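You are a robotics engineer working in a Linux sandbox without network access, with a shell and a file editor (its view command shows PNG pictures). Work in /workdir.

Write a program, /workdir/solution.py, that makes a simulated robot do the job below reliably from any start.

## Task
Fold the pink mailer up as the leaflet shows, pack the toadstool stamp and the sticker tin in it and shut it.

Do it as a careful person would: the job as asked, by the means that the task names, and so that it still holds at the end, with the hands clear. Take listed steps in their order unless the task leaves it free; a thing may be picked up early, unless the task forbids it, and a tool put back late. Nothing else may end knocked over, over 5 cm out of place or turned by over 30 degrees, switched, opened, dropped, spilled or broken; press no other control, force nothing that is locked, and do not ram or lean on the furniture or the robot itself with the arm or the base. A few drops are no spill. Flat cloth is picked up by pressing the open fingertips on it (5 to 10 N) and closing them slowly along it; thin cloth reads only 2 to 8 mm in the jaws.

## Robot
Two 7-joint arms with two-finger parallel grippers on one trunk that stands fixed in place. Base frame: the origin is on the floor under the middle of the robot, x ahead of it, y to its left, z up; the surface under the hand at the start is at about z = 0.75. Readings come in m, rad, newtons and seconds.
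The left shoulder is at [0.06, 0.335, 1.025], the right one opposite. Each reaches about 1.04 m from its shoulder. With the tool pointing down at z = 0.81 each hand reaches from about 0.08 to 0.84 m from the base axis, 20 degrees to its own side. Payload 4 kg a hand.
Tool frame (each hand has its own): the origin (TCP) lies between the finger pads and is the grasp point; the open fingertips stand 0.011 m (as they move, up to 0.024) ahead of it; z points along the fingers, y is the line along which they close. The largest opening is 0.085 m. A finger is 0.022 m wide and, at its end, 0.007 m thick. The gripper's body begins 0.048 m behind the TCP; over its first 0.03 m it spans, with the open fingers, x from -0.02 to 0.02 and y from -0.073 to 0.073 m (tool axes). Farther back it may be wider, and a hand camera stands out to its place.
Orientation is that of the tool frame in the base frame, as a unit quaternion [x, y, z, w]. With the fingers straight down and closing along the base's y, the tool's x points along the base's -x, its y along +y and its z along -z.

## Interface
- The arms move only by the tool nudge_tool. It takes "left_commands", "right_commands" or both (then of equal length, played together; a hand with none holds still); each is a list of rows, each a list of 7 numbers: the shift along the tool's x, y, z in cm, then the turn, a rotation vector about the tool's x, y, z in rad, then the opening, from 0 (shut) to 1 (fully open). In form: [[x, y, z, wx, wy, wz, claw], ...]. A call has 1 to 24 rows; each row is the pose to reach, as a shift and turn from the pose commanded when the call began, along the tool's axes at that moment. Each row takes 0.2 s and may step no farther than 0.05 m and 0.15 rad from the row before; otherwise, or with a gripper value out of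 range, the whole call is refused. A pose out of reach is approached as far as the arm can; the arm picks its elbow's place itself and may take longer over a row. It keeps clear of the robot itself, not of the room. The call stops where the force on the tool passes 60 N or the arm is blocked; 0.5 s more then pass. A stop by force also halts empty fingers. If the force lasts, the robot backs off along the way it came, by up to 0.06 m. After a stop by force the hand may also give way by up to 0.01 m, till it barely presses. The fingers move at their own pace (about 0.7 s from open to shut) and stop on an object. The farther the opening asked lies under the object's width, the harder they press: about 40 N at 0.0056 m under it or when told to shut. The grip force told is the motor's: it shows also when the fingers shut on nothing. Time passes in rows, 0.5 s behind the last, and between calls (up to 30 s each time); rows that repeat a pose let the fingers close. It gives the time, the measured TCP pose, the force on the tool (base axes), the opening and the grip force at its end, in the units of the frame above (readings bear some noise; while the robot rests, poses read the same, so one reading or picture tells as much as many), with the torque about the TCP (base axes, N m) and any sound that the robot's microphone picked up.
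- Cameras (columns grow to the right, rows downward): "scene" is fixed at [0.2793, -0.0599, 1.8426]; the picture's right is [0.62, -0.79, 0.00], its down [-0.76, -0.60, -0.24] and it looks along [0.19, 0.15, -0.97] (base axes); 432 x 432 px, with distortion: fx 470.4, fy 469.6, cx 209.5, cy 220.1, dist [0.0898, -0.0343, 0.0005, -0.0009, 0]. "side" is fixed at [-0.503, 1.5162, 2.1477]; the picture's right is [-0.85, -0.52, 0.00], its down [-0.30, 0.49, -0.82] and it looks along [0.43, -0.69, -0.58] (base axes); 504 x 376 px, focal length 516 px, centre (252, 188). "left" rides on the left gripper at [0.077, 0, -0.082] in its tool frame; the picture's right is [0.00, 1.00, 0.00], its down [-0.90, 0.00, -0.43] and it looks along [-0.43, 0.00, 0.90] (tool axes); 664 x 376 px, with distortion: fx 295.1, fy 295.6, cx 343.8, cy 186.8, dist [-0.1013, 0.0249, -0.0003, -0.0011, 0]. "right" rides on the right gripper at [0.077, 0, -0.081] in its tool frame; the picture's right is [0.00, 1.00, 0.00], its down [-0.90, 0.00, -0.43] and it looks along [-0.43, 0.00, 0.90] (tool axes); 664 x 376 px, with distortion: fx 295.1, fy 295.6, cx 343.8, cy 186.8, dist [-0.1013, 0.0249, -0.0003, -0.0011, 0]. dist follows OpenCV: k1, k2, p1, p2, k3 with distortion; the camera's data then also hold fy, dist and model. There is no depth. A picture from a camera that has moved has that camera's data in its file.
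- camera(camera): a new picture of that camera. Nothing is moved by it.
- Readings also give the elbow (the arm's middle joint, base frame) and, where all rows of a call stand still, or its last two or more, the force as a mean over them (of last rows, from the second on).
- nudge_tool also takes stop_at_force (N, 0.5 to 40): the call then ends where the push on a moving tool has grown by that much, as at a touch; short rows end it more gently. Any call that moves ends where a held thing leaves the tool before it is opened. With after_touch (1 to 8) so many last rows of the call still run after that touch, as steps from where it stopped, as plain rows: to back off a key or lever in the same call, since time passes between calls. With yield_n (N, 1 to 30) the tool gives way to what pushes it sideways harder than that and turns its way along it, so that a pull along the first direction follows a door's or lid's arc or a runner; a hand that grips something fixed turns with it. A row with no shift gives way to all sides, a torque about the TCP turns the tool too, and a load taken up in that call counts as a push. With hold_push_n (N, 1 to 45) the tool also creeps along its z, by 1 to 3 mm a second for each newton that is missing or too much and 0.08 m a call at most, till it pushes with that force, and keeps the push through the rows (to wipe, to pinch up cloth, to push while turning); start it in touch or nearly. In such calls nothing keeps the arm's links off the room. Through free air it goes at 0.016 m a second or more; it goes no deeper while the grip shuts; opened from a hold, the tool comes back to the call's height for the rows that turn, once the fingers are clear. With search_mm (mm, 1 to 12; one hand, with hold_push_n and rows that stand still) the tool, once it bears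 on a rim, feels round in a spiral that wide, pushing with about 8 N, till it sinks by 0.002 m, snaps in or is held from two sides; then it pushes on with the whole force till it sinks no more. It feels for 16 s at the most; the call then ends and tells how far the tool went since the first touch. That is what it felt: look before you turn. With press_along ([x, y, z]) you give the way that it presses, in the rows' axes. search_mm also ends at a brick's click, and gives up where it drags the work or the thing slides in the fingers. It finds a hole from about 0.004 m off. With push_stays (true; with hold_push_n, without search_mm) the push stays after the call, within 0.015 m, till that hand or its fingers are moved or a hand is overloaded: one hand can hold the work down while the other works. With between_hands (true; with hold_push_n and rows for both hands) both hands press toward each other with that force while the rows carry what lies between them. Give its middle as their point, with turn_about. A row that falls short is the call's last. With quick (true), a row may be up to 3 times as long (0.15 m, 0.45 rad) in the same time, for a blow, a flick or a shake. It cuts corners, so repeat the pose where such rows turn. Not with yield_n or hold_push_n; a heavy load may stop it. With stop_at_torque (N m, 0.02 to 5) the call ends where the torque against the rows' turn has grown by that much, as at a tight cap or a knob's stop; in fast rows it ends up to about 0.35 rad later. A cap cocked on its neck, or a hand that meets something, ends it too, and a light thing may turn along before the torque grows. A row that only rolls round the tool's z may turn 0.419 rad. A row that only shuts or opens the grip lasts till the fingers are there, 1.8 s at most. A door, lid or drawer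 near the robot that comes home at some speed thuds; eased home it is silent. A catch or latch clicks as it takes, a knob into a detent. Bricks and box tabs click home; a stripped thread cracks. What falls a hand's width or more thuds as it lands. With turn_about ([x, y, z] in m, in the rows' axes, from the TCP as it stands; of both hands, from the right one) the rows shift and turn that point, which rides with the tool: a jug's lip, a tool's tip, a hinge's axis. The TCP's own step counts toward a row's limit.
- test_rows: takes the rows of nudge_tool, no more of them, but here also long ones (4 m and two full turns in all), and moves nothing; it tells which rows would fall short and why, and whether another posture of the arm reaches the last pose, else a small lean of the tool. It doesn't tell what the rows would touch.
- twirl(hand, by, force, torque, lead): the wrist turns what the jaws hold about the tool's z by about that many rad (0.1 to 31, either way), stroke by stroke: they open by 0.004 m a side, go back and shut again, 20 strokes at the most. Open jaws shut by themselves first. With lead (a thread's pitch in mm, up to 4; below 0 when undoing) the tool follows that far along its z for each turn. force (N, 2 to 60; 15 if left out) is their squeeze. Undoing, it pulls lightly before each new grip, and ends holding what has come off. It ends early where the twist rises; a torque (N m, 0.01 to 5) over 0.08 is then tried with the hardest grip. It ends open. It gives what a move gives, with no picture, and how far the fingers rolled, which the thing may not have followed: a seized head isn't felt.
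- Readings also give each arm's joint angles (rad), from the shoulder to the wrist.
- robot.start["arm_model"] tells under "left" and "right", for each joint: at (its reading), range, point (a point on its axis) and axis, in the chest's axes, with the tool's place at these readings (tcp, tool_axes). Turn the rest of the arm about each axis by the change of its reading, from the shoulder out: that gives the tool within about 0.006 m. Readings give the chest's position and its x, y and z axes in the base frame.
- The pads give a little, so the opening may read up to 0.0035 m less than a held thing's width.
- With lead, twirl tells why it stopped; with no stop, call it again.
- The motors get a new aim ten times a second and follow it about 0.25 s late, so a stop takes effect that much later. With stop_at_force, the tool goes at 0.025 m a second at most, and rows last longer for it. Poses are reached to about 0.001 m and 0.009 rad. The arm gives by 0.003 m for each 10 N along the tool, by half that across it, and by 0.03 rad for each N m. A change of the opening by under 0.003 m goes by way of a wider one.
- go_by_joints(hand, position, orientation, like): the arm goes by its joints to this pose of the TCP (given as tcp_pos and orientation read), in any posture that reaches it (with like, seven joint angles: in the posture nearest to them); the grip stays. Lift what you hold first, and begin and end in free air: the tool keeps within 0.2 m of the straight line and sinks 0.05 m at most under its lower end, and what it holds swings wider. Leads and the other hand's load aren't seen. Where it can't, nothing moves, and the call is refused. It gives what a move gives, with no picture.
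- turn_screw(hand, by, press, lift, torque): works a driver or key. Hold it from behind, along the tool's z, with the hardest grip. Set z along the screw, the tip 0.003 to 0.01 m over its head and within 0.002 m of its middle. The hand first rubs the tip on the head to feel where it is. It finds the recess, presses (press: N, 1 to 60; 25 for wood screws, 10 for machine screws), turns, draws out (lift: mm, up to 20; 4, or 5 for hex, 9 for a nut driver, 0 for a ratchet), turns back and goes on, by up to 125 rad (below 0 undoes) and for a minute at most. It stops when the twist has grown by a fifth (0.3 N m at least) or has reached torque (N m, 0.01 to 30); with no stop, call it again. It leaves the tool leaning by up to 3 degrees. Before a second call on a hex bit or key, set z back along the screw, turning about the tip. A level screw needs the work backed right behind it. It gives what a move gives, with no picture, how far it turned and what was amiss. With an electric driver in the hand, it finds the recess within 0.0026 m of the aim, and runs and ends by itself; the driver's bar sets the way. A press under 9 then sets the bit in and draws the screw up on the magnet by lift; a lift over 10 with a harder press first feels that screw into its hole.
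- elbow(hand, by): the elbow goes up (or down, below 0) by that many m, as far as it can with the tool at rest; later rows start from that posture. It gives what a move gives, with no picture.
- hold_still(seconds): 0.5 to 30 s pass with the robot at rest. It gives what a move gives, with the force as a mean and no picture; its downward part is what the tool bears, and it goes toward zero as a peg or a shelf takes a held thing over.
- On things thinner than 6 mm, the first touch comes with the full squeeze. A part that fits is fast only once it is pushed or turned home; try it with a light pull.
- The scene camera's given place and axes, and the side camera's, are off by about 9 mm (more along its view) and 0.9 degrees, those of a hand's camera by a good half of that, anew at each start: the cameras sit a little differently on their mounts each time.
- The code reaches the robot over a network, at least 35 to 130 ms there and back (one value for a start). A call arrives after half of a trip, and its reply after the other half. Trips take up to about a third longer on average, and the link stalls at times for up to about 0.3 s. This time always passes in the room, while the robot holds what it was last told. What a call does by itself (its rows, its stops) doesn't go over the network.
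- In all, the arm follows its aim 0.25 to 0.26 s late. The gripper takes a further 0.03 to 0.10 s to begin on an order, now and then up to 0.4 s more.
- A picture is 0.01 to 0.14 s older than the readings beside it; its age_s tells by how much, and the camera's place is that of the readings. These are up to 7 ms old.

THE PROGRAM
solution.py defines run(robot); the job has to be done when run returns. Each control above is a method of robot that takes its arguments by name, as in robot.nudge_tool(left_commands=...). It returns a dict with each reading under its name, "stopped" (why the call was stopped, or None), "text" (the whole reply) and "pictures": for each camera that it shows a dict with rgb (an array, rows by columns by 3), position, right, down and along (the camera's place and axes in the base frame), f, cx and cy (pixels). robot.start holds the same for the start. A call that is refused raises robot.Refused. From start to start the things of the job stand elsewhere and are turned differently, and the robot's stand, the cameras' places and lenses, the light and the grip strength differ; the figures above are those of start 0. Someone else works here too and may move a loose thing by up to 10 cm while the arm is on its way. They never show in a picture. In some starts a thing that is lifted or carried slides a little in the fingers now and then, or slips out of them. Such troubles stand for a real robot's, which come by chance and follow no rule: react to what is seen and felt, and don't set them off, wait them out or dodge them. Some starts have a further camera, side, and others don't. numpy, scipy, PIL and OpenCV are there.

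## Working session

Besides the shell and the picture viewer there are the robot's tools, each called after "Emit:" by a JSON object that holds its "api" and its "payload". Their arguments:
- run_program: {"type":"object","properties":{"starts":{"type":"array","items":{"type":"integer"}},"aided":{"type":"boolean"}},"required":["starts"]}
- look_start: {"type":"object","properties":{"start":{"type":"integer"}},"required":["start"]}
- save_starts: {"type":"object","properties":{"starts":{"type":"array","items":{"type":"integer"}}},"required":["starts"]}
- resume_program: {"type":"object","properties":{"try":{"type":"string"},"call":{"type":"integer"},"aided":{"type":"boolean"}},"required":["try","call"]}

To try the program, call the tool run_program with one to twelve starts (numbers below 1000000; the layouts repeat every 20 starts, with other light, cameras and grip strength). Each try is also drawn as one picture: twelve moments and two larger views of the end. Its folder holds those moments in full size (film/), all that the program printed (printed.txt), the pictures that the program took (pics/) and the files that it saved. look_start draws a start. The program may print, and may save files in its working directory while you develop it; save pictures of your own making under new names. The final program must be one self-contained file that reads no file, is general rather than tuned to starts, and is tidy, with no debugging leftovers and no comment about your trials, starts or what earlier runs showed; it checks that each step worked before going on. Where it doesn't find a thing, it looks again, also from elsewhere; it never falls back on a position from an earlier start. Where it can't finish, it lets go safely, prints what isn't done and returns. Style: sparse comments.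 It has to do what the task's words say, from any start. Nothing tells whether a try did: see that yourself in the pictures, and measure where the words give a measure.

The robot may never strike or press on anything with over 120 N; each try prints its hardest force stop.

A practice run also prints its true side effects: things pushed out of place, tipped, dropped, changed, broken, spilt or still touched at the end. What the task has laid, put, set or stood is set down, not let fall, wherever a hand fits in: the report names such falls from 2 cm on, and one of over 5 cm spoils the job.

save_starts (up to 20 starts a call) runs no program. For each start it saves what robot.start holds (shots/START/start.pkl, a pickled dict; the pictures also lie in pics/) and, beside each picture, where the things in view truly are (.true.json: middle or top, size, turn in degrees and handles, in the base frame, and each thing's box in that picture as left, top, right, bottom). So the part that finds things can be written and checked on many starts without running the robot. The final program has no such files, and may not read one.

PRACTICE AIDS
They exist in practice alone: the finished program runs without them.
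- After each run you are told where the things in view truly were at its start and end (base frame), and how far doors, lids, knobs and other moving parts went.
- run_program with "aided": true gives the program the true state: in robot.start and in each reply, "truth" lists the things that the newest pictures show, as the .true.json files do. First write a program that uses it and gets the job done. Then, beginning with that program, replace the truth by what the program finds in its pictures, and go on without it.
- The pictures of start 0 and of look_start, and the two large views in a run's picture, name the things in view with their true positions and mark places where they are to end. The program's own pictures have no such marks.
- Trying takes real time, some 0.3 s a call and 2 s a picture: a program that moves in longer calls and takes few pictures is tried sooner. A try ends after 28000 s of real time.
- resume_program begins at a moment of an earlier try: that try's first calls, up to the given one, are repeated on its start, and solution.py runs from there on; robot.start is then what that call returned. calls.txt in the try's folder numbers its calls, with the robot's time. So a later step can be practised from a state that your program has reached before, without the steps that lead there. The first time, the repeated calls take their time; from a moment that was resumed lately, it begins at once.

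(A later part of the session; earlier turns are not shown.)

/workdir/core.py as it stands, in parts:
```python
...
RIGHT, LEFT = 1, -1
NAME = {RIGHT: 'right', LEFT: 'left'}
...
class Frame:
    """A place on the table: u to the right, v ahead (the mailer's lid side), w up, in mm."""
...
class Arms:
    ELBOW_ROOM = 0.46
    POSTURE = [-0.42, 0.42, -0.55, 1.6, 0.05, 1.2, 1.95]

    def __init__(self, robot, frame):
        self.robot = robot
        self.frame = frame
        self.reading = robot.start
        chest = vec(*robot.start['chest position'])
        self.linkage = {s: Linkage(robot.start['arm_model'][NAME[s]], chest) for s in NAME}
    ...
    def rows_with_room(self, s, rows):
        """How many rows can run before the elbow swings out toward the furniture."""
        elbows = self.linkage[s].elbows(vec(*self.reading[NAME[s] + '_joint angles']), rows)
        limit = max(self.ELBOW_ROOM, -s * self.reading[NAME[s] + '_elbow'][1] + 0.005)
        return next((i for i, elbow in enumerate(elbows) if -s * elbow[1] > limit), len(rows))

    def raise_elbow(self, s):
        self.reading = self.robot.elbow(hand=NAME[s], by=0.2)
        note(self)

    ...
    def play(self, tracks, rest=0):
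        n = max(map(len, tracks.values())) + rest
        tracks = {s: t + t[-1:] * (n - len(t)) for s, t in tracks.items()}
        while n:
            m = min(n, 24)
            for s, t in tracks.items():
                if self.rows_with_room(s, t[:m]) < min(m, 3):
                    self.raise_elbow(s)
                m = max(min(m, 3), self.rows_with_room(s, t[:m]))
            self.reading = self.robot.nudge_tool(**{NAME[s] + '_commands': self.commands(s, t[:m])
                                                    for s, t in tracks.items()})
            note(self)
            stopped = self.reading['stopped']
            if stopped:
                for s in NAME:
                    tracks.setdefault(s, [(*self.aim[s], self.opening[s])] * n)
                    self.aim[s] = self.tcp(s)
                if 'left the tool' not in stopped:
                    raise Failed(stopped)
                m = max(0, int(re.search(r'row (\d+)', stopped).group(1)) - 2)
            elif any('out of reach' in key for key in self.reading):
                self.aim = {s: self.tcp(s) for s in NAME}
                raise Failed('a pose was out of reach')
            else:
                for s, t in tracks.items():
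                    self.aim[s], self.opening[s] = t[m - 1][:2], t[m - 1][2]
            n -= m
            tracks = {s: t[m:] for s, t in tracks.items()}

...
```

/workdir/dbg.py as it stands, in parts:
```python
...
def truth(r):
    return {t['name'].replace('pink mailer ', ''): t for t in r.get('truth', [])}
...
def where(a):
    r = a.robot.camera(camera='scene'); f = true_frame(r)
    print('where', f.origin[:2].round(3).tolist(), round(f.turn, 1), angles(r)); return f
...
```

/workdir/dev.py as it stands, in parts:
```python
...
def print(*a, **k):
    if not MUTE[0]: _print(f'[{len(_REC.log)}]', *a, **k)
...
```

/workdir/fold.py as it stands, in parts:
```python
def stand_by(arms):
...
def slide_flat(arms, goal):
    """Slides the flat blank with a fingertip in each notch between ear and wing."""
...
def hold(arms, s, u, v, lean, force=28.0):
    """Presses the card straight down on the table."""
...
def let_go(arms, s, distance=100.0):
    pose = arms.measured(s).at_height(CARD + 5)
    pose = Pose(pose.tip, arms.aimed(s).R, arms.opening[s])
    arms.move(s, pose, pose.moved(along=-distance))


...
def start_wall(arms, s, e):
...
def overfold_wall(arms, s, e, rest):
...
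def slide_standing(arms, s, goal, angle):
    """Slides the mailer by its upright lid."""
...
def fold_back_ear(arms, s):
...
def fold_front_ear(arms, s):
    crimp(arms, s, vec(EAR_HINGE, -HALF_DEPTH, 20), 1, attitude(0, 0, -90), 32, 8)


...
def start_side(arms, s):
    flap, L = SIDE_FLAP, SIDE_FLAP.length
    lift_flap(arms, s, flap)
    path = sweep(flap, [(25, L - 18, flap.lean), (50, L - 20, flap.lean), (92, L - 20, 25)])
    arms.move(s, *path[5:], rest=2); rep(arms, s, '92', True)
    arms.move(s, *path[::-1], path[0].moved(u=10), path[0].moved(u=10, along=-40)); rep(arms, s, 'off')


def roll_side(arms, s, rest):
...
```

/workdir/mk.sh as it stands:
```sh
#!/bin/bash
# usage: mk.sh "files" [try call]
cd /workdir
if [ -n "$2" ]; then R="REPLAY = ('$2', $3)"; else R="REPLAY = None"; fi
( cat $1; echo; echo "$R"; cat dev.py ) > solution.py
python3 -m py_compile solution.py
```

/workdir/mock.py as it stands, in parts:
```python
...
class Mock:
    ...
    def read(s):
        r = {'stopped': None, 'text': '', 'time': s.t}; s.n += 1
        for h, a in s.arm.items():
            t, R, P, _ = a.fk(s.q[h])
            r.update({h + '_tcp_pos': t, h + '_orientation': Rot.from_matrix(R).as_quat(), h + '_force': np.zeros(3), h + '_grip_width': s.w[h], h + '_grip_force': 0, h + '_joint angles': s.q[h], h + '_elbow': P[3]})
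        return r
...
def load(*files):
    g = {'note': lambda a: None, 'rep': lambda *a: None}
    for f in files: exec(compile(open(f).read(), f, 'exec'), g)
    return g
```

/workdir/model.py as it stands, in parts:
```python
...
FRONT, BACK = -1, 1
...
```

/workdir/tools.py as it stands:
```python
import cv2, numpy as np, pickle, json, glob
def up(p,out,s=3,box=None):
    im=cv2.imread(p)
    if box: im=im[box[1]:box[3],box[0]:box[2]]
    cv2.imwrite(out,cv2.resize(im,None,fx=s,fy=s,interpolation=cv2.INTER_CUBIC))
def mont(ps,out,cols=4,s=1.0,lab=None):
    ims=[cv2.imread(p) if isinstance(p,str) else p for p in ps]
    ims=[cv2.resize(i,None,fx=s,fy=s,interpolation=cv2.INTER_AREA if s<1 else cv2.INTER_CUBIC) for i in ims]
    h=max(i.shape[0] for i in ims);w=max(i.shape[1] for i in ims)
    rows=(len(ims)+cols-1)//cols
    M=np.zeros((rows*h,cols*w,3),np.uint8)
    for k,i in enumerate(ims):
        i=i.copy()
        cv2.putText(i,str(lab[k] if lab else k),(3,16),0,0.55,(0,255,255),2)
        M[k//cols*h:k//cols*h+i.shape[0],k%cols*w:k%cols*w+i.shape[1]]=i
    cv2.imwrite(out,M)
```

```bash
cd /workdir && python3 - <<'EOF'
s=open('fold.py').read()
import re
s=re.sub(r"EAR_LEANS = .*", "EAR_LEANS = np.array([(0, 39, 19, 146), (45, 38, 11, 140), (90, 27, -10, 168), (135, 23, -9, 188), (172, 9, -17, 181)])", s)
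open('fold.py','w').write(s)
s=open('core.py').read()
s=s.replace("""                if self.rows_with_room(s, t[:m]) < min(m, 3):
                    self.raise_elbow(s)""","""                if self.rows_with_room(s, t[:m]) < min(m, 3) and self.reading[NAME[s] + '_joint angles'][5] > 0.35:
                    self.raise_elbow(s)""")
open('core.py','w').write(s)
EOF
cat > exp.py <<'EOF'

def ang(arms, name, default):
    T = truth(arms.robot.camera(camera='scene'))
    return T[name]['now'] if name in T else default

def run(robot):
    arms = Arms(robot, Frame(0.426, -0.031, 0.75, -2.2))
    stand_by(arms)
    slide_flat(arms, Frame(0.41, 0.05, 0.75, -54))
    arms.frame = where(arms)
    start_wall(arms, RIGHT, BACK)
    arms.frame = where(arms)
    overfold_wall(arms, RIGHT, BACK, 45)
    arms.frame = where(arms)
    slide_standing(arms, RIGHT, Frame(0.52, 0, 0.75, 0), ang(arms, 'back wall', 85))
    arms.frame = where(arms)
    start_wall(arms, RIGHT, FRONT)
    arms.frame = where(arms)
    overfold_wall(arms, RIGHT, FRONT, 45)
    arms.frame = where(arms)
    for s in (RIGHT, LEFT):
        hold(arms, -s, 30, -8, (35, 0, 90), 25)
        fold_back_ear(arms, s)
        fold_front_ear(arms, s)
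        let_go(arms, -s)
        stand_by(arms)
        arms.frame = where(arms)
EOF
cat > mtest.py <<'EOF'
from mock import *
g=load('core.py','model.py','fold.py'); globals().update(g)
X=float(sys.argv[1]); Y=float(sys.argv[2]) if len(sys.argv)>2 else 0
m=Mock(); arms=Arms(m,Frame(0.41,0.05,0.75,-52))
stand_by(arms)
start_wall(arms,1,BACK); overfold_wall(arms,1,BACK,45)
slide_standing(arms,1,Frame(X,Y,.75,0),85)
start_wall(arms,1,FRONT); overfold_wall(arms,1,FRONT,45)
s=1
hold(arms, -s, 30, -8, (35, 0, 90), 25)
fold_back_ear(arms,s); fold_front_ear(arms,s)
let_go(arms,-s); stand_by(arms)
hold(arms, -s, 30, -8, (35, 0, 90), 25)
start_side(arms,s); roll_side(arms,s,45); print(m.t)
EOF
python3 mtest.py 0.52
```

```text
  4 l start_wall:124/hold:39 q6=0.16
  5 l start_wall:124/hold:46 q6=0.15
  6 l start_wall:124/hold:46 q6=0.13
  7 l start_wall:124/hold:46 q6=0.12
  elbow right slide_standing:166 [ 0.1  0.7 -0.   1.1 -0.4  1.4  1.6]
  58 r start_wall:125/lift_flap:99 ey=0.06
  59 r start_wall:125/lift_flap:101 ey=0.07
  60 r start_wall:127 ey=0.08
  61 r start_wall:128 ey=0.06
  elbow left overfold_wall:135/hold:37 [-0.   0.7 -0.   1.7 -0.8  0.9  2.2]
  70 r overfold_wall:141 ey=0.07
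  71 r overfold_wall:142 ey=0.07
  elbow right fold_back_ear:186 [ 0.   1.1 -0.   1.3 -0.7  1.2  2.9]
  89 r fold_back_ear:186 q7=3.05
  90 r fold_back_ear:186 q7=3.05
  92 r fold_back_ear:187 q7=3.05
  94 r fold_front_ear:209/crimp:199 ey=0.10
  95 r fold_front_ear:209/crimp:200 ey=0.09
  96 r fold_front_ear:209/crimp:201 ey=0.07
  97 r fold_front_ear:209/crimp:203 ey=0.07
  98 r fold_front_ear:209/crimp:204 ey=0.07
  99 r fold_front_ear:209/crimp:205 ey=0.08
  elbow right start_side:217/lift_flap:99 [ 0.   0.8 -0.   1.8 -0.6  0.6  2. ]
  123 r roll_side:231 q7=3.04
  124 r roll_side:233 q7=3.02
308.5999999999999
```

```bash
cd /workdir && grep -l -i "blocked\|elbow.*wall\|touch" runs/*/printed.txt; grep -i "blocked" runs/*/printed.txt | head -5; cat > v/t.py <<'EOF'
from mock import *
g=load('core.py','model.py','fold.py'); globals().update(g)
for X in (.51,.53,.55):
  m=Mock(); arms=Arms(m,Frame(X,0,0.75,0)); arms.ELBOW_ROOM=.6
  stand_by(arms); print(m.q['right'].round(2), arms.reading['right_elbow'])
  g['rep']=lambda a,s,tag,j=0: print(tag,m.q['right'].round(2), a.reading['right_elbow'].round(3))
  fold_back_ear(arms,1)
EOF
PYTHONPATH=. python3 v/t.py
```

```text
runs/002_start5/printed.txt
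runs/016_start5/printed.txt
runs/002_start5/printed.txt:stopped: stopped in row 13 (left hand): the arm was blocked (upper arm on something outside); the commanded pose is now the measured one
runs/016_start5/printed.txt:[12]   STOP stopped in row 9 (right hand): the arm was blocked (upper arm on something outside); the commanded pose is now the measu
runs/016_start5/printed.txt:<run_path>.Failed: stopped in row 9 (right hand): the arm was blocked (upper arm on something outside); the commanded pose is now the measured oneTraceback (most recent call last):
  File "/workdir/v/t.py", line 2, in <module>
    g=load('core.py','model.py','fold.py'); globals().update(g)
  File "/workdir/mock.py", line 61, in load
    for f in files: exec(compile(open(f).read(), f, 'exec'), g)
                    ~~~~^^^^^^^^^^^^^^^^^^^^^^^^^^^^^^^^^^^^^^^
  File "core.py", line 4, in <module>
    import cv2
ModuleNotFoundError: No module named 'cv2'
```

```bash
cd /workdir && echo $PYTHONPATH; cp v/t.py t1.py; python3 t1.py; python3 - <<'EOF'
import pickle,numpy as np
for r,i in (('016',11),):
    d=pickle.load(open(f'runs/{r}_start5/log.pkl','rb'))
    x=d['log'][i][2]; print(x['right_elbow'],x['right_joint angles'],x['right_tcp_pos'])
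EOF
grep -B12 -A14 "blocked" runs/002_start5/printed.txt | grep -i "elbow\|blocked"
```

```text
[-0.28  0.37 -0.47  1.6   0.01  1.27  1.58] [ 0.20256637 -0.37716124  1.41787148]
start [-0.27  1.27 -0.69  1.04 -0.04  1.23  2.48] [ 0.445 -0.441  1.154]
90 [-0.22  0.87 -0.63  1.92  0.18  0.2   2.61] [ 0.369 -0.407  1.299]
150 [ 0.12  0.77 -0.4   1.86  0.3   0.24  2.58] [ 0.351 -0.3    1.328]
180 [ 0.45  0.74 -0.1   1.82  0.3   0.26  2.37] [ 0.318 -0.212  1.335]
  8 r fold_back_ear:187 q6=0.20 ey=0.49
off [-0.51  0.83 -0.81  1.7   0.02  0.72  2.61] [ 0.326 -0.486  1.311]
[-0.28  0.37 -0.47  1.6   0.01  1.27  1.58] [ 0.20256637 -0.37716124  1.41787148]
start [-0.24  1.3  -0.69  0.93 -0.04  1.3   2.47] [ 0.452 -0.431  1.14 ]
90 [-0.22  0.89 -0.64  1.85  0.19  0.25  2.61] [ 0.376 -0.409  1.292]
150 [ 0.1   0.8  -0.42  1.8   0.33  0.29  2.58] [ 0.36  -0.307  1.319]
180 [ 0.4   0.77 -0.14  1.75  0.33  0.3   2.37] [ 0.331 -0.22   1.327]
  8 r fold_back_ear:187 ey=0.48
off [-0.48  0.86 -0.8   1.63  0.03  0.76  2.61] [ 0.336 -0.483  1.303]
[-0.28  0.37 -0.47  1.6   0.01  1.27  1.58] [ 0.20256637 -0.37716124  1.41787148]
start [-0.2   1.34 -0.68  0.8  -0.04  1.38  2.47] [ 0.46  -0.418  1.123]
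90 [-0.22  0.92 -0.64  1.78  0.2   0.3   2.61] [ 0.382 -0.41   1.283]
150 [ 0.08  0.83 -0.44  1.73  0.34  0.34  2.59] [ 0.369 -0.312  1.309]
180 [ 0.36  0.8  -0.18  1.69  0.36  0.35  2.37] [ 0.343 -0.228  1.319]
off [-0.46  0.89 -0.78  1.55  0.04  0.81  2.61] [ 0.347 -0.479  1.294]
[0.3045, -0.6405, 1.1735] [-0.873, 1.22, -1.302, 1.991, 0.998, 0.382, 1.463] [0.5405, -0.1698, 0.8594]
right_elbow: [0.212, -0.4872, 1.3847]
chest axes: [[1.0, 0.0, 0.0], [0.0, 1.0, 0.0], [0.0, 0.0, 1.0]] ['stopped', 'text', 'time', 'left_tcp_pos', 'left_orientation', 'left_force', 'left_wrist_torque', 'left_grip_width', 'left_grip_force', 'left_joint angles', 'left_elbow', 'right_tcp_pos', 'right_orientation', 'right_force', 'right_wrist_torque', 'right_grip_width', 'right_grip_force', 'right_joint angles', 'right_elbow', "left joints allow a turn about the tool's z of", "right joints allow a turn about the tool's z of", 'chest position', 'chest axes', 'truth', 'pictures'] []
stopped: stopped in row 13 (left hand): the arm was blocked (upper arm on something outside); the commanded pose is now the measured one
```

```bash
cd /workdir && grep -A22 "blocked" runs/002_start5/printed.txt | cut -c1-160 | head -30; python3 - <<'EOF'
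from tools import *
import os
ps=[f'shots/{i}/pics/000_side.png' for i in range(20)]
ok=[p for p in ps if os.path.exists(p)]
mont(ok,'v/sides.png',cols=4,s=0.75,lab=[p.split('/')[1] for p in ok]); print(len(ok))
EOF
```

```text
stopped: stopped in row 13 (left hand): the arm was blocked (upper arm on something outside); the commanded pose is now the measured one
['Refused', '__class__', '__delattr__', '__dict__', '__dir__', '__doc__', '__eq__', '__firstlineno__', '__format__', '__ge__', '__getattr__', '__getattribute__'
20
```

View /workdir/v/sides.png

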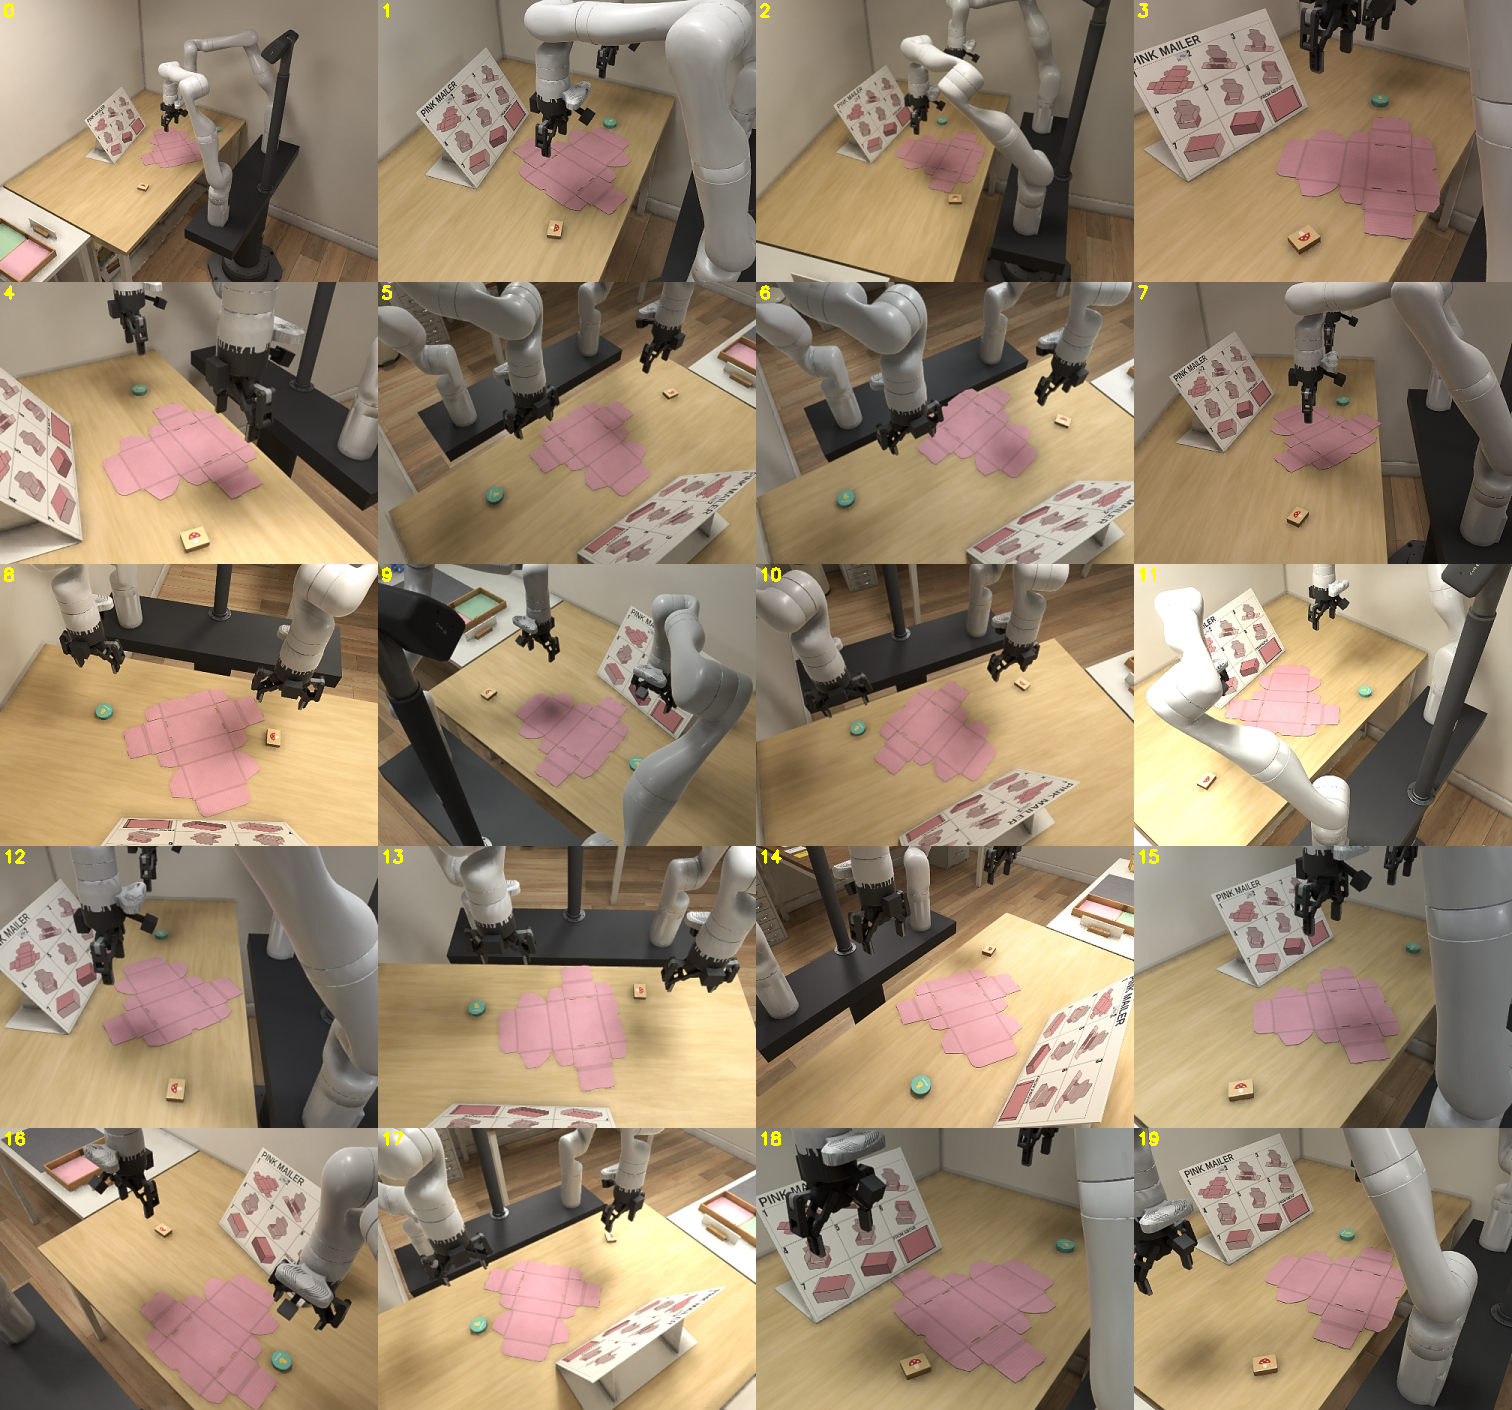

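```bash
cd /workdir && sed -i 's/ELBOW_ROOM = 0.46/ELBOW_ROOM = 0.5/' core.py && python3 mtest.py 0.52 && cat >> exp.py <<'EOF'
    hold(arms, LEFT, 30, -8, (35, 0, 90), 25)
    start_side(arms, RIGHT)
    roll_side(arms, RIGHT, 45)
EOF
./mk.sh "core.py model.py dbg.py fold.py exp.py"
```

```text
  4 l start_wall:124/hold:39 q6=0.16
  5 l start_wall:124/hold:46 q6=0.15
  6 l start_wall:124/hold:46 q6=0.13
  7 l start_wall:124/hold:46 q6=0.12
  40 r slide_standing:166 ey=0.49
  41 r slide_standing:167/stand_by:5 ey=0.49
  56 r start_wall:125/lift_flap:99 ey=0.06
  57 r start_wall:125/lift_flap:101 ey=0.07
  58 r start_wall:127 ey=0.08
  59 r start_wall:128 ey=0.06
  61 l overfold_wall:135/hold:37 ey=0.48
  elbow left overfold_wall:135/hold:37 [-0.1  0.7 -0.   1.7 -0.8  1.   2.3]
  68 r overfold_wall:141 ey=0.07
  69 r overfold_wall:142 ey=0.07
  88 r fold_back_ear:187 ey=0.48
  93 r fold_front_ear:209/crimp:203 ey=0.10
  94 r fold_front_ear:209/crimp:204 ey=0.10
  113 r start_side:217/lift_flap:99 ey=0.49
  elbow right start_side:217/lift_flap:99 [-0.1  0.8 -0.   1.8 -0.8  0.7  2.3]
  119 r roll_side:231 q7=3.05
  120 r roll_side:233 q7=3.03
303.3999999999999
```

Emit:
{"api": "run_program", "payload": {"starts": [5], "aided": true}}

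```text
start 5: the program ran to its end; ended at 355 s after 151 calls; force stops 0; side effects: mailer is still touched; mailer right side is still touched; mailer right inner is still touched; mailer left back ear is still touched; picture: runs/022_start5/film.png
truly, at the start (base frame, m): pink mailer middle [0.426, -0.031, 0.751], turned -92.0 degrees; toadstool stamp middle [0.508, 0.376, 0.759], turned -102.0 degrees; pink mailer inside top [0.43, -0.031, 0.753], turned -92.0 degrees; sticker tin middle [0.428, -0.413, 0.758], turned -43.0 degrees; pink mailer right inner wall middle [0.419, -0.214, 0.751], turned to 0.0 degrees (shut 90.0, open 0.0); pink mailer left inner wall middle [0.433, 0.152, 0.751], turned to 0.0 degrees (shut 90.0, open 0.0); pink mailer left back ear middle [0.512, 0.074, 0.751], turned to 0.0 degrees (shut 90.0, open 0.0); pink mailer left wall top middle [0.432, 0.12, 0.751], turned to 0.0 degrees (shut 90.0, open 0.0); pink mailer right wall top middle [0.42, -0.182, 0.751], turned to 0.0 degrees (shut 90.0, open 0.0); pink mailer left outer wall middle [0.431, 0.087, 0.751], turned to -0.0 degrees (shut 90.0, open 0.0); pink mailer right back ear middle [0.503, -0.142, 0.751], turned to 0.0 degrees (shut 90.0, open 0.0); pink mailer left lid wing middle [0.595, 0.061, 0.751], turned to 0.0 degrees (shut 90.0, open 0.0); pink mailer right outer wall middle [0.421, -0.149, 0.751], turned to -0.0 degrees (shut 90.0, open 0.0); pink mailer right lid wing middle [0.587, -0.136, 0.751], turned to 0.0 degrees (shut 90.0, open 0.0); pink mailer right front ear middle [0.34, -0.136, 0.751], turned to -0.0 degrees (shut 90.0, open 0.0); pink mailer left front ear middle [0.349, 0.081, 0.751], turned to -0.0 degrees (shut 90.0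, open 0.0)
truly, at the end (base frame, m): pink mailer middle [0.522, -0.008, 0.751], turned -88.0 degrees; toadstool stamp middle [0.508, 0.376, 0.759], turned -102.0 degrees; pink mailer inside top [0.526, -0.008, 0.753], turned -88.0 degrees; sticker tin middle [0.428, -0.413, 0.758], turned -43.0 degrees; pink mailer right inner wall middle [0.525, -0.078, 0.791], turned to 111.8 degrees (shut 90.0, open 0.0); pink mailer right wall top middle [0.525, -0.095, 0.813], turned to 37.9 degrees (shut 90.0, open 0.0); pink mailer right outer wall middle [0.525, -0.096, 0.781], turned to 89.2 degrees (shut 90.0, open 0.0); pink mailer right front ear middle [0.49, -0.094, 0.783], turned to 90.3 degrees (shut 90.0, open 0.0); pink mailer right back ear middle [0.568, -0.091, 0.787], turned to 89.1 degrees (shut 90.0, open 0.0); pink mailer left back ear middle [0.562, 0.082, 0.787], turned to 81.0 degrees (shut 90.0, open 0.0); pink mailer left front ear middle [0.466, 0.098, 0.78], turned to 15.8 degrees (shut 90.0, open 0.0); pink mailer front wall middle [0.464, -0.01, 0.78], turned to 80.1 degrees (shut 90.0, open 0.0); pink mailer left outer wall middle [0.518, 0.11, 0.752], turned to 0.1 degrees (shut 90.0, open 0.0); pink mailer back wall middle [0.587, -0.005, 0.779], turned to 66.2 degrees (shut 90.0, open 0.0); pink mailer left wall top middle [0.516, 0.143, 0.752], turned to 0.9 degrees (shut 90.0, open 0.0); pink mailer right lid wing middle [0.611, -0.098, 0.859], turned to 40.8 degrees (shut 90.0, open 0.0)
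truly, parts that move: pink mailer right inner wall turns from 90 (shut) to 0 (open) degrees: 0 at the start, 0 to 111.8 on the way, 111.8 at the end; pink mailer left inner wall turns from 90 (shut) to 0 (open) degrees: 0 at the start, 0 to 0 on the way, -0 at the end; pink mailer left back ear turns from 90 (shut) to 0 (open) degrees: 0 at the start, -33.8 to 172 on the way, 81 at the end; pink mailer left wall top turns from 90 (shut) to 0 (open) degrees: 0 at the start, 0 to 1.2 on the way, 0.9 at the end; pink mailer right wall top turns from 90 (shut) to 0 (open) degrees: 0 at the start, 0 to 66.2 on the way, 37.9 at the end; pink mailer left outer wall turns from 90 (shut) to 0 (open) degrees: -0 at the start, -0.1 to 0.6 on the way, 0.1 at the end; pink mailer right back ear turns from 90 (shut) to 0 (open) degrees: 0 at the start, -33.8 to 172 on the way, 89.1 at the end; pink mailer left lid wing turns from 90 (shut) to 0 (open) degrees: 0 at the start, -1.4 to 91.7 on the way, 61.7 at the end

[133] yaw r [227.2  -0.6   4. ] F [ 5.1  1.1 -0.2] 522,-6 2 t0 bw=65 fw=82 lbe=82 lfe=16 llw=62 rfe=72 riw=2 row=2 rwt=2
[136] ramp r [214.5  -0.5  10.4] F [ 0.7 -0.3 -0. ] 522,-6 2 t0 bw=65 fw=82 lbe=82 lfe=16 llw=62 rfe=72 riw=4 row=8 rwt=4 [-0.3  0.9 -0.3  1.7 -0.6  0.8  2.2] [0.3654, -0.4385, 1.295]
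[137] up r [173.8   0.2  69. ] F [ 1.   0.1 -0.2] 522,-6 2 t0 bw=65 fw=82 lbe=82 lfe=16 rbe=80 rfe=75 riw=8 rlw=41 row=38 rwt=10 [-0.3  0.8 -0.3  1.7 -0.6  0.8  2.1] [0.3389, -0.4106, 1.3302]
[138] 92 r [ 97.2   1.5 102.2] F [ 0.7 -0.3  0.1] 522,-6 2 t0 bw=65 fw=81 lbe=82 lfe=16 rbe=88 rfe=89 riw=6 rlw=41 row=87 rwt=6 [ 0.1  0.6 -0.2  1.7 -0.5  0.8  1.7] [0.3112, -0.3158, 1.3619]
[139] off r [233.4  -1.3  63.4] F [ 0.6 -0.8  0.3] 522,-6 2 t0 bw=65 fw=81 lbe=82 lfe=16 llw=62 rfe=89 riw=1 rwt=1
[141] 92 r [125.9  -2.3  98.5] F [ 0.5 -0.1  0. ] 522,-6 2 t0 bw=65 fw=81 lbe=82 lfe=16 rbe=90 rfe=90 riw=4 rlw=41 row=90 rwt=5 [-0.1  0.7 -0.6  1.6  0.3  0.9  2.6] [0.3314, -0.3621, 1.3409]
[142] 36 r [102.   -2.9  90.8] F [1.3 1.  1. ] 522,-6 2 t0 bw=65 fw=81 lbe=82 lfe=16 rbe=97 rfe=108 riw=14 rlw=41 row=93 rwt=19 [-0.   0.7 -0.6  1.6  0.3  0.9  2.5] [0.3372, -0.3386, 1.3388]
[143] 60 r [89.4 -3.  79.9] F [0.5 0.2 1.8] 522,-6 2 t0 bw=65 fw=81 lbe=82 lfe=16 rbe=99 rfe=111 riw=13 rlw=41 row=93 rwt=42 [ 0.1  0.8 -0.6  1.6  0.4  0.9  2.5] [0.3452, -0.3213, 1.3308]
[144] 96 r [82.6 -2.6 55.6] F [ 0.6 -1.3  3.1] 522,-6 2 t0 bw=65 fw=81 lbe=82 lfe=16 rbe=104 rfe=106 riw=30 rlw=41 row=93 rwt=66 [ 0.1  0.8 -0.5  1.6  0.4  0.9  2.4] [0.3578, -0.2995, 1.3188]
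[145] down r [81.6 -2.1 45.3] F [-0.5 -0.6  6.1] 522,-6 2 t0 bw=66 fw=81 lbe=82 lfe=16 rbe=103 rfe=112 riw=59 rlw=41 row=93 rwt=56
[146] down r [84.5 -2.9 27.3] F [-0.8  0.2  2.2] 522,-6 2 t0 bw=66 fw=80 lbe=82 lfe=16 rbe=91 rfe=92 riw=92 rlw=41 row=89 rwt=46
[147] shut 40.0 r [72.8 -2.6 26.3] F [-1.7  0.8  1.7] 522,-6 2 t0 bw=66 fw=80 lbe=82 lfe=16 rbe=89 rfe=91 riw=96 rlw=41 row=88 rwt=46
[148] shut 30.8 r [75.8 -2.9 25.9] F [-3.9 -0.3 -0.1] 522,-6 2 t0 bw=66 fw=80 lbe=82 lfe=16 rbe=89 rfe=90 riw=108 rlw=41 row=89 rwt=40
[149] shut 29.3 r [76.3 -3.1 26. ] F [-7.5  2.1  0.1] 522,-6 2 t0 bw=66 fw=80 lbe=82 lfe=16 rbe=89 rfe=90 riw=111 rlw=41 row=89 rwt=38
[150] shut 29.3 r [78.  -3.5 26.1] F [-9.7  0.9 -0.9] 522,-8 2 t0 bw=66 fw=80 lbe=81 lfe=16 rbe=89 rfe=90 riw=112 rlw=41 row=89 rwt=38
[151] shut 29.3 r [78.1 -3.5 26.1] F [-9.2  0.6  0.2] 522,-8 2 t0 bw=66 fw=80 lbe=81 lfe=16 rbe=89 rfe=90 riw=112 rlw=41 row=89 rwt=38
```

```bash
cd /workdir && cut -c1-190 runs/022_start5/printed.txt | head -75
```

```text
[5] notch r [114.1 120.9  -0.4] F [0.5 0.6 1.9] 426,-31 -2 t0  [ 0.2  0.8 -0.2  1.6  0.2  0.8  1.4] [0.362, -0.2698, 1.3116]
[5] notch l [113.7 119.9  -0.3] F [-0.2  0.1  0.3] 426,-31 -2 t0  [ 0.3  0.9 -0.2  1.4  0.2  0.8  1.3] [0.3702, 0.229, 1.2901]
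[6] slid r [113.4 121.5  -0.3] F [-0.8  1.   1.9] 409,53 -48 t0 
[11] where [0.411, 0.053] -48.5 411,53 -48 t0 
[13] hold l [ 13.2 -23.3   6.8] F [ 1.3 -7.4 22.2] 412,53 -48 t0  [-0.   0.7 -0.5  2.2 -0.5  0.1  1.7] [0.3371, 0.3471, 1.3392]
[14] hold l [ 13.2 -23.2   6.9] F [-0.4 -1.  21. ] 412,53 -48 t0 
[16] down r [ -0.  288.5   0.1] F [ 0.2  0.2 -0.3] 412,53 -48 t0  [ 0.1  0.9 -0.3  1.4  0.3  0.9  1.8] [0.3933, -0.2927, 1.2759]
[17] in 2.4 r [ -0.4 282.2  -0.4] F [0.8 2.9 0.1] 412,53 -48 t0 
[18] in 3.1 r [ -0.3 282.1  -0.4] F [0.1 4.4 0.1] 412,53 -48 t0 
[19] yaw r [  1.3 281.8   3.9] F [-1.1  4.   0.4] 411,53 -49 t0 l=1
[20] ramp r [ -0.6 270.2  10.7] F [ 0.4  1.8 -0.2] 411,53 -49 t0 bw=4 l=4 [-0.1  1.2 -0.6  0.9  0.   1.4  2.1] [0.4499, -0.394, 1.169]
[21] up r [ -0.1 204.3 133.4] F [-0.1  0.6 -0.8] 411,53 -49 t0 bw=34 l=14 tf=5 [-0.1  1.  -0.6  1.1 -0.1  1.4  2. ] [0.4089, -0.3774, 1.2564]
[22] 95 r [ -0.1  47.9 192.4] F [-0.1  0.8  0. ] 411,53 -49 t0 bw=87 l=10 tf=4
[23] off r [  0.4 284.7  91.4] F [-0.1 -0.1 -0.9] 411,53 -49 t0 bw=39 tf=1
[25] where [0.411, 0.053] -48.6 411,53 -49 t0 bw=39 tf=1
[27] hold l [138.5 -24.9   8.6] F [ 1.  -3.3 11. ] 411,53 -49 t0 bw=39 tf=1 [-0.1  1.1 -0.4  1.2 -0.2  1.3  1.9] [0.4288, 0.3876, 1.2132]
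[28] hold l [138.5 -24.9   8.5] F [ 0.1 -2.  17.2] 411,53 -49 t0 bw=39 tf=1
[31] 135 r [22.3 32.9 32.6] F [-0.6  1.3  1.6] 411,53 -49 t0 bw=133 lwt=1 l=1 [ 0.3  0.8 -0.5  1.6  0.1  0.8  1.6] [0.353, -0.2478, 1.3144]
[32] 12 r [11.9 29.  26. ] F [ 7.7  8.6 16.4] 409,56 -50 t0 bw=143 lbe=-13 lwt=1 l=1 rbe=-13
[33] 21 r [10.7 27.6 22.9] F [ 9.3  7.2 26.6] 409,56 -50 t0 bw=148 lbe=-24 lwt=1 l=1 rbe=-24
[34] 27 r [10.5 26.3 21.1] F [10.9  7.1 33.4] 409,56 -50 t0 bw=151 lbe=-34 lwt=1 l=1 rbe=-34
[35] off r [ 22.1 185.7 217.5] F [ 0.7 -0.4  0.6] 407,58 -51 t0 bw=85 lbe=-15 lwt=1 tf=1
[40] where [0.406, 0.058] -50.6 406,58 -51 t0 bw=84 lbe=-15 rbe=-15 tf=1
[43] grip 2.9 r [ 25.1  74.3 188.4] F [0.1 0.2 0. ] 406,58 -51 t0 bw=83 lbe=-15 rbe=-15 tf=1 [ 0.2  0.3 -0.5  2.   0.1  0.5 -0.1] [0.1743, -0.312, 1.4301]
[44] slid r [ 25.2  70.9 188.6] F [ 0.5 -0.1  0.3] 514,-1 0 t0 bw=82 lbe=-15 rbe=-15 tf=1 [-0.1  0.9 -0.8  1.1  0.2  1.2  1. ] [0.3786, -0.3578, 1.2987]
[50] where [0.514, -0.001] 0.1 514,-1 0 t0 lbe=-15 rbe=-15
[52] hold l [15.2 -3.9  7.3] F [ 5.8 -4.  22.4] 514,-2 0 t0 bw=82 lbe=-15 rbe=-15 [ 0.   0.9 -0.5  1.8 -0.4  0.4  1.6] [0.3836, 0.329, 1.2956]
[53] hold l [15.1 -3.9  7.4] F [ 2.1 -1.9 25. ] 514,-2 0 t0 bw=82 lbe=-15 rbe=-15
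[54] hold l [15.2 -3.9  7.4] F [ 1.  -2.6 30.2] 514,-2 0 t0 bw=82 lbe=-15 rbe=-15
[56] down r [   0.1 -132.5    0.6] F [-0.1  0.7  0.3] 514,-2 0 t0 bw=82 lbe=-15 rbe=-15 [ 0.5  0.8 -0.5  1.8  0.5  0.7  2. ] [0.3236, -0.1989, 1.3211]
[57] in 4.8 r [   0.8 -124.8   -0.1] F [ 0.2 -5.2  2.4] 514,-2 0 t0 bw=82 lbe=-15 rbe=-15
[58] in 6.5 r [   0.8 -124.7   -0.1] F [ 0.4 -8.5  2.7] 514,-2 0 t0 bw=82 lbe=-15 rbe=-15
[59] yaw r [  -1.  -123.5    3.5] F [ 1.2 -7.7  2.4] 515,-2 0 t0 bw=82 fw=7 lbe=-15 rbe=-15
[60] ramp r [  -1.  -114.4    7.4] F [-0.1 -6.9 -2.7] 515,-2 0 t0 bw=82 fw=19 lbe=-15 rbe=-15 [1.5 0.8 0.5 2.1 1.2 0.1 0.8] [0.0938, -0.0327, 1.3231]
[61] up r [  0.  -97.5  21. ] F [-0.2 -5.6 -0.1] 516,-2 0 t0 bw=82 fw=42 lbe=-15 rbe=-15 [1.4 0.7 0.5 2.1 1.2 0.2 0.9] [0.1178, -0.0541, 1.3383]
[62] 95 r [  0.  -64.6  36.2] F [-1.1 -4.3  1.2] 516,-2 0 t0 bw=82 fw=88 lbe=-15 rbe=-15
[63] off r [  -0.6 -138.9   33.3] F [-1.   0.9  0.7] 516,-2 0 t0 bw=82 fw=44 lbe=-15 rbe=-15
[65] where [0.515, -0.001] 0.6 515,-1 1 t0 bw=82 fw=44 lbe=-15 tf=1
[67] hold l [119.8  26.3   9.1] F [ 5.9 -4.7 24. ] 515,-2 0 t0 bw=82 fw=44 lbe=-15 tf=1 [-0.4  1.  -0.6  1.7 -0.4  0.5  2.1] [0.3825, 0.466, 1.2584]
[68] hold l [119.9  26.2   9.1] F [ 1.3 -2.4 27.7] 515,-2 0 t0 bw=82 fw=44 lbe=-15 lwt=1 tf=1
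[70] 135 r [-22.6 -34.1  37.9] F [-0.2 -2.9  1.1] 518,-3 2 t0 bw=82 fw=128 lbe=-15 lwt=1 rbe=-15 [ 0.4  0.9 -0.5  1.4  0.4  0.9  2.2] [0.3485, -0.2054, 1.3004]
[71] 12 r [-22.9 -25.4  29.2] F [ 1.5 -7.1 16.1] 518,-3 2 t0 bw=82 fw=144 lbe=-15 lfe=-13 lwt=1 rbe=-15 rfe=-13
[72] 21 r [-22.9 -22.9  25.7] F [ 3.8 -7.7 24.7] 518,-3 2 t0 bw=82 fw=148 lbe=-15 lfe=-25 lwt=1 rbe=-15 rfe=-25
[73] 27 r [-23.  -21.3  22.7] F [ 4.  -7.7 30.4] 518,-3 2 t0 bw=82 fw=152 lbe=-15 lfe=-37 lwt=1 rbe=-15 rfe=-37
[74] off r [ -22.6 -121.9   82.2] F [ 0.1 -0.3 -0.4] 518,-3 2 t0 bw=82 fw=86 lbe=-15 lfe=-17 lwt=1 rfe=-17 tf=1
[79] where [0.518, -0.002] 1.6 518,-2 2 t0 lbe=-15 lfe=-17 lwt=1 rbe=-15 rfe=-17
[81] hold l [35.  -6.5  8.4] F [ 5.3 -2.6 16.3] 519,-3 2 t0 bw=82 fw=86 lbe=-15 lfe=-17 lwt=1 rbe=-15 rfe=-17 [-0.1  0.9 -0.5  1.8 -0.5  0.4  1.8] [0.3889, 0.3714, 1.2856]
[82] hold l [35.  -6.4  8.4] F [ 2.2 -1.  20.7] 519,-3 2 t0 bw=82 fw=85 lbe=-15 lfe=-17 lwt=1 rbe=-15 rfe=-17
[84] start r [117.9  86.   13.7] F [0.7 0.4 0.1] 519,-3 2 t0 bw=82 fw=85 lbe=-15 lfe=-17 lwt=1 rbe=-15 [-0.2  1.3 -0.5  0.9 -0.2  1.3  2.6] [0.4518, -0.4089, 1.1543]
[85] 90 r [96.3 22.9  9.5] F [1.6 1.  0.3] 518,-3 1 t0 bw=89 fw=85 lbe=-15 lfe=-17 lwt=1 rbe=88 rfe=-17 rlw=90 [-0.2  0.9 -0.6  1.9  0.1  0.2  2.7] [0.3761, -0.4109, 1.294]
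[86] 150 r [64.4 27.7  9.3] F [ 1.7 -0.6 -1. ] 518,-3 1 t0 bw=80 fw=85 lbe=-15 lfe=-17 lwt=1 rbe=148 rfe=-17 rlw=92 [ 0.1  0.8 -0.5  1.8  0.4  0.3  2.5] [0.362, -0.3184, 1.3177]
[87] 180 r [53.1 42.5 10.4] F [ 2.5 -3.4  1.9] 519,-3 2 t0 bw=68 fw=85 lbe=-15 lfe=-17 lwt=1 rbe=172 rfe=-17 rlw=121 [ 0.4  0.8 -0.2  1.8  0.4  0.3  2.3] [0.3309, -0.2336, 1.3316]
[88] off r [160.6  26.1  93.8] F [-0.8 -0.2 -0.8] 519,-3 2 t0 bw=69 fw=85 lbe=-15 lfe=-17 lwt=1 rbe=91 rlw=64
[90] start r [ 115.8 -113.5   21.1] F [-0.5 -0.2  0.2] 519,-3 2 t0 bw=69 fw=85 lbe=-15 lfe=-17 llw=-1 lwt=1 rfe=-15 [ 0.8  0.6  0.4  2.  -0.5  0.6 -1.6] [0.2338, -0.1451, 1.3608]
[91] 90 r [ 98.4 -54.9  20.4] F [ 0.7 -0.3 -0.2] 519,-3 2 t0 bw=69 fw=85 lbe=-15 lfe=-17 lwt=1 rbe=91 rfe=90 [ 0.8  0.7  0.4  1.8 -0.4  0.7 -1.7] [0.2625, -0.1333, 1.3355]
[92] 135 r [ 71.4 -55.7  20.7] F [0.2 0.5 0.4] 519,-3 2 t0 bw=69 fw=82 lbe=-15 lfe=-17 lwt=1 rbe=91 rfe=132
[93] pinch 10.3 r [ 55.7 -50.9  19.7] F [ 5.2 -2.2  0.9] 519,-3 2 t0 bw=69 fw=87 lbe=-15 lfe=-17 llw=-1 lwt=1 rbe=91 rfe=172 [ 0.9  0.8  0.5  1.7 -0.4  0.8 -1.8] [0.2552, -0.1115, 1.3261]
[95] off r [108.6 -62.  119.6] F [-0.1  0.6 -0.2] 519,-3 2 t0 bw=69 fw=80 lbe=-15 lfe=-17 llw=-1 lwt=1 rbe=91 rfe=92 rlw=64
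[101] where [0.519, -0.003] 1.9 519,-3 2 t0 lbe=-15 lfe=-17 llw=-1 lwt=1 rbe=91 rfe=92 rlw=64
[103] hold r [35.6 -6.9  8.4] F [ 3.4 -1.5 15.5] 520,-3 3 t0 bw=69 fw=81 lbe=-14 lfe=-17 rbe=84 rfe=80 rlw=63 [-0.1  0.9 -0.5  1.8 -0.5  0.4  1.8] [0.3932, -0.3729, 1.2823]
[104] hold r [35.5 -6.9  8.5] F [ 2.6 -1.2 21.2] 520,-3 3 t0 bw=69 fw=80 lbe=-14 lfe=-17 rbe=84 rfe=79 rlw=63
[105] hold r [35.6 -6.9  8.4] F [ 0.9 -0.7 24.2] 520,-3 3 t0 bw=69 fw=80 lbe=-14 lfe=-17 rbe=84 rfe=79 rlw=63
[107] start l [117.4  84.9  14.4] F [0.5 0.  0.7] 520,-3 3 t0 bw=69 fw=80 lbe=-14 llw=-1 lwt=1 rbe=84 rfe=77 rlw=63 [-0.2  1.2 -0.6  1.1 -0.2  1.2  2.5] [0.4431, 0.4255, 1.1684]
[108] 90 l [96.1 22.3 10.1] F [2.  0.5 0.2] 520,-3 3 t0 bw=86 fw=80 lbe=88 lfe=-17 llw=88 lwt=1 rbe=80 rfe=76 [-0.2  0.9 -0.6  1.9  0.1  0.2  2.6] [0.3683, 0.3962, 1.3015]
[109] 150 l [64.1 26.4  8.7] F [ 2.9 -0.4 -1.4] 520,-3 3 t0 bw=79 fw=80 lbe=148 lfe=-17 llw=92 lwt=1 rbe=80 rfe=75 [ 0.1  0.8 -0.4  1.9  0.2  0.2  2.6] [0.3502, 0.2955, 1.3281]
[110] 180 l [52.6 41.8  9.3] F [ 1.  -1.   1.1] 520,-3 3 t0 bw=62 fw=80 lbe=172 lfe=-17 llw=62 lwt=1 rbe=80 rfe=75 [ 0.5  0.7 -0.1  1.8  0.2  0.3  2.4] [0.3161, 0.2056, 1.3335]
[111] off l [159.7  29.5  95.7] F [ 0.4  0.2 -0.7] 520,-3 3 t0 bw=63 fw=80 lbe=94 llw=62 lwt=1 rbe=80 rfe=74 rlw=41
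[113] start l [ 118.3 -112.8   21.9] F [ 0.8 -0.1  4.5] 516,-4 6 t0 bw=64 fw=56 lfe=-8 lwt=1 rbe=80 rfe=73 rlw=41 [ 0.9  0.7  0.5  2.  -0.5  0.6 -1.7] [0.2208, 0.1308, 1.3586]
[114] 90 l [ 98.7 -55.3  20.5] F [-0.1  0.  -0. ] 516,-4 6 t0 bw=64 fw=80 lbe=94 lfe=16 lwt=1 rbe=80 rfe=73 rlw=41 [ 0.9  0.7  0.5  1.8 -0.5  0.7 -1.7] [0.2496, 0.1167, 1.3351]
[115] 135 l [ 70.7 -56.5  20.5] F [-0.   0.  -0.2] 516,-4 6 t0 bw=64 fw=80 lbe=94 lfe=16 lwt=1 rbe=80 rfe=73 rlw=41
[116] pinch 9.6 l [ 53.9 -53.2  17.7] F [ 1.9 -5.  -0.4] 522,-5 2 t0 bw=64 fw=83 lbe=94 lfe=16 lwt=1 rbe=80 rfe=71 rlw=41 [ 0.9  0.8  0.5  1.7 -0.5  0.8 -1.8] [0.2417, 0.0936, 1.3188]
[118] off l [108.  -63.1 118.8] F [-0.5 -0.4 -1. ] 522,-5 2 t0 bw=64 fw=82 lbe=94 lfe=16 rbe=80 rfe=71 rlw=41
[124] where [0.522, -0.005] 2.3 522,-5 2 t0 lbe=94 lfe=16 llw=62 lwt=1 rbe=80 rfe=72 rlw=41
[126] hold l [36.  -7.8  8.5] F [ 5.8 -2.4 18.1] 522,-6 2 t0 bw=65 fw=82 lbe=82 lfe=16 llw=62 lwt=1 rbe=80 rfe=72 [-0.1  0.9 -0.5  1.8 -0.5  0.4  1.8] [0.3889, 0.3699, 1.2847]
[127] hold l [35.9 -7.8  8.4] F [ 2.9 -2.3 21. ] 522,-6 2 t0 bw=65 fw=82 lbe=82 lfe=16 llw=62 rbe=80 rfe=72
```

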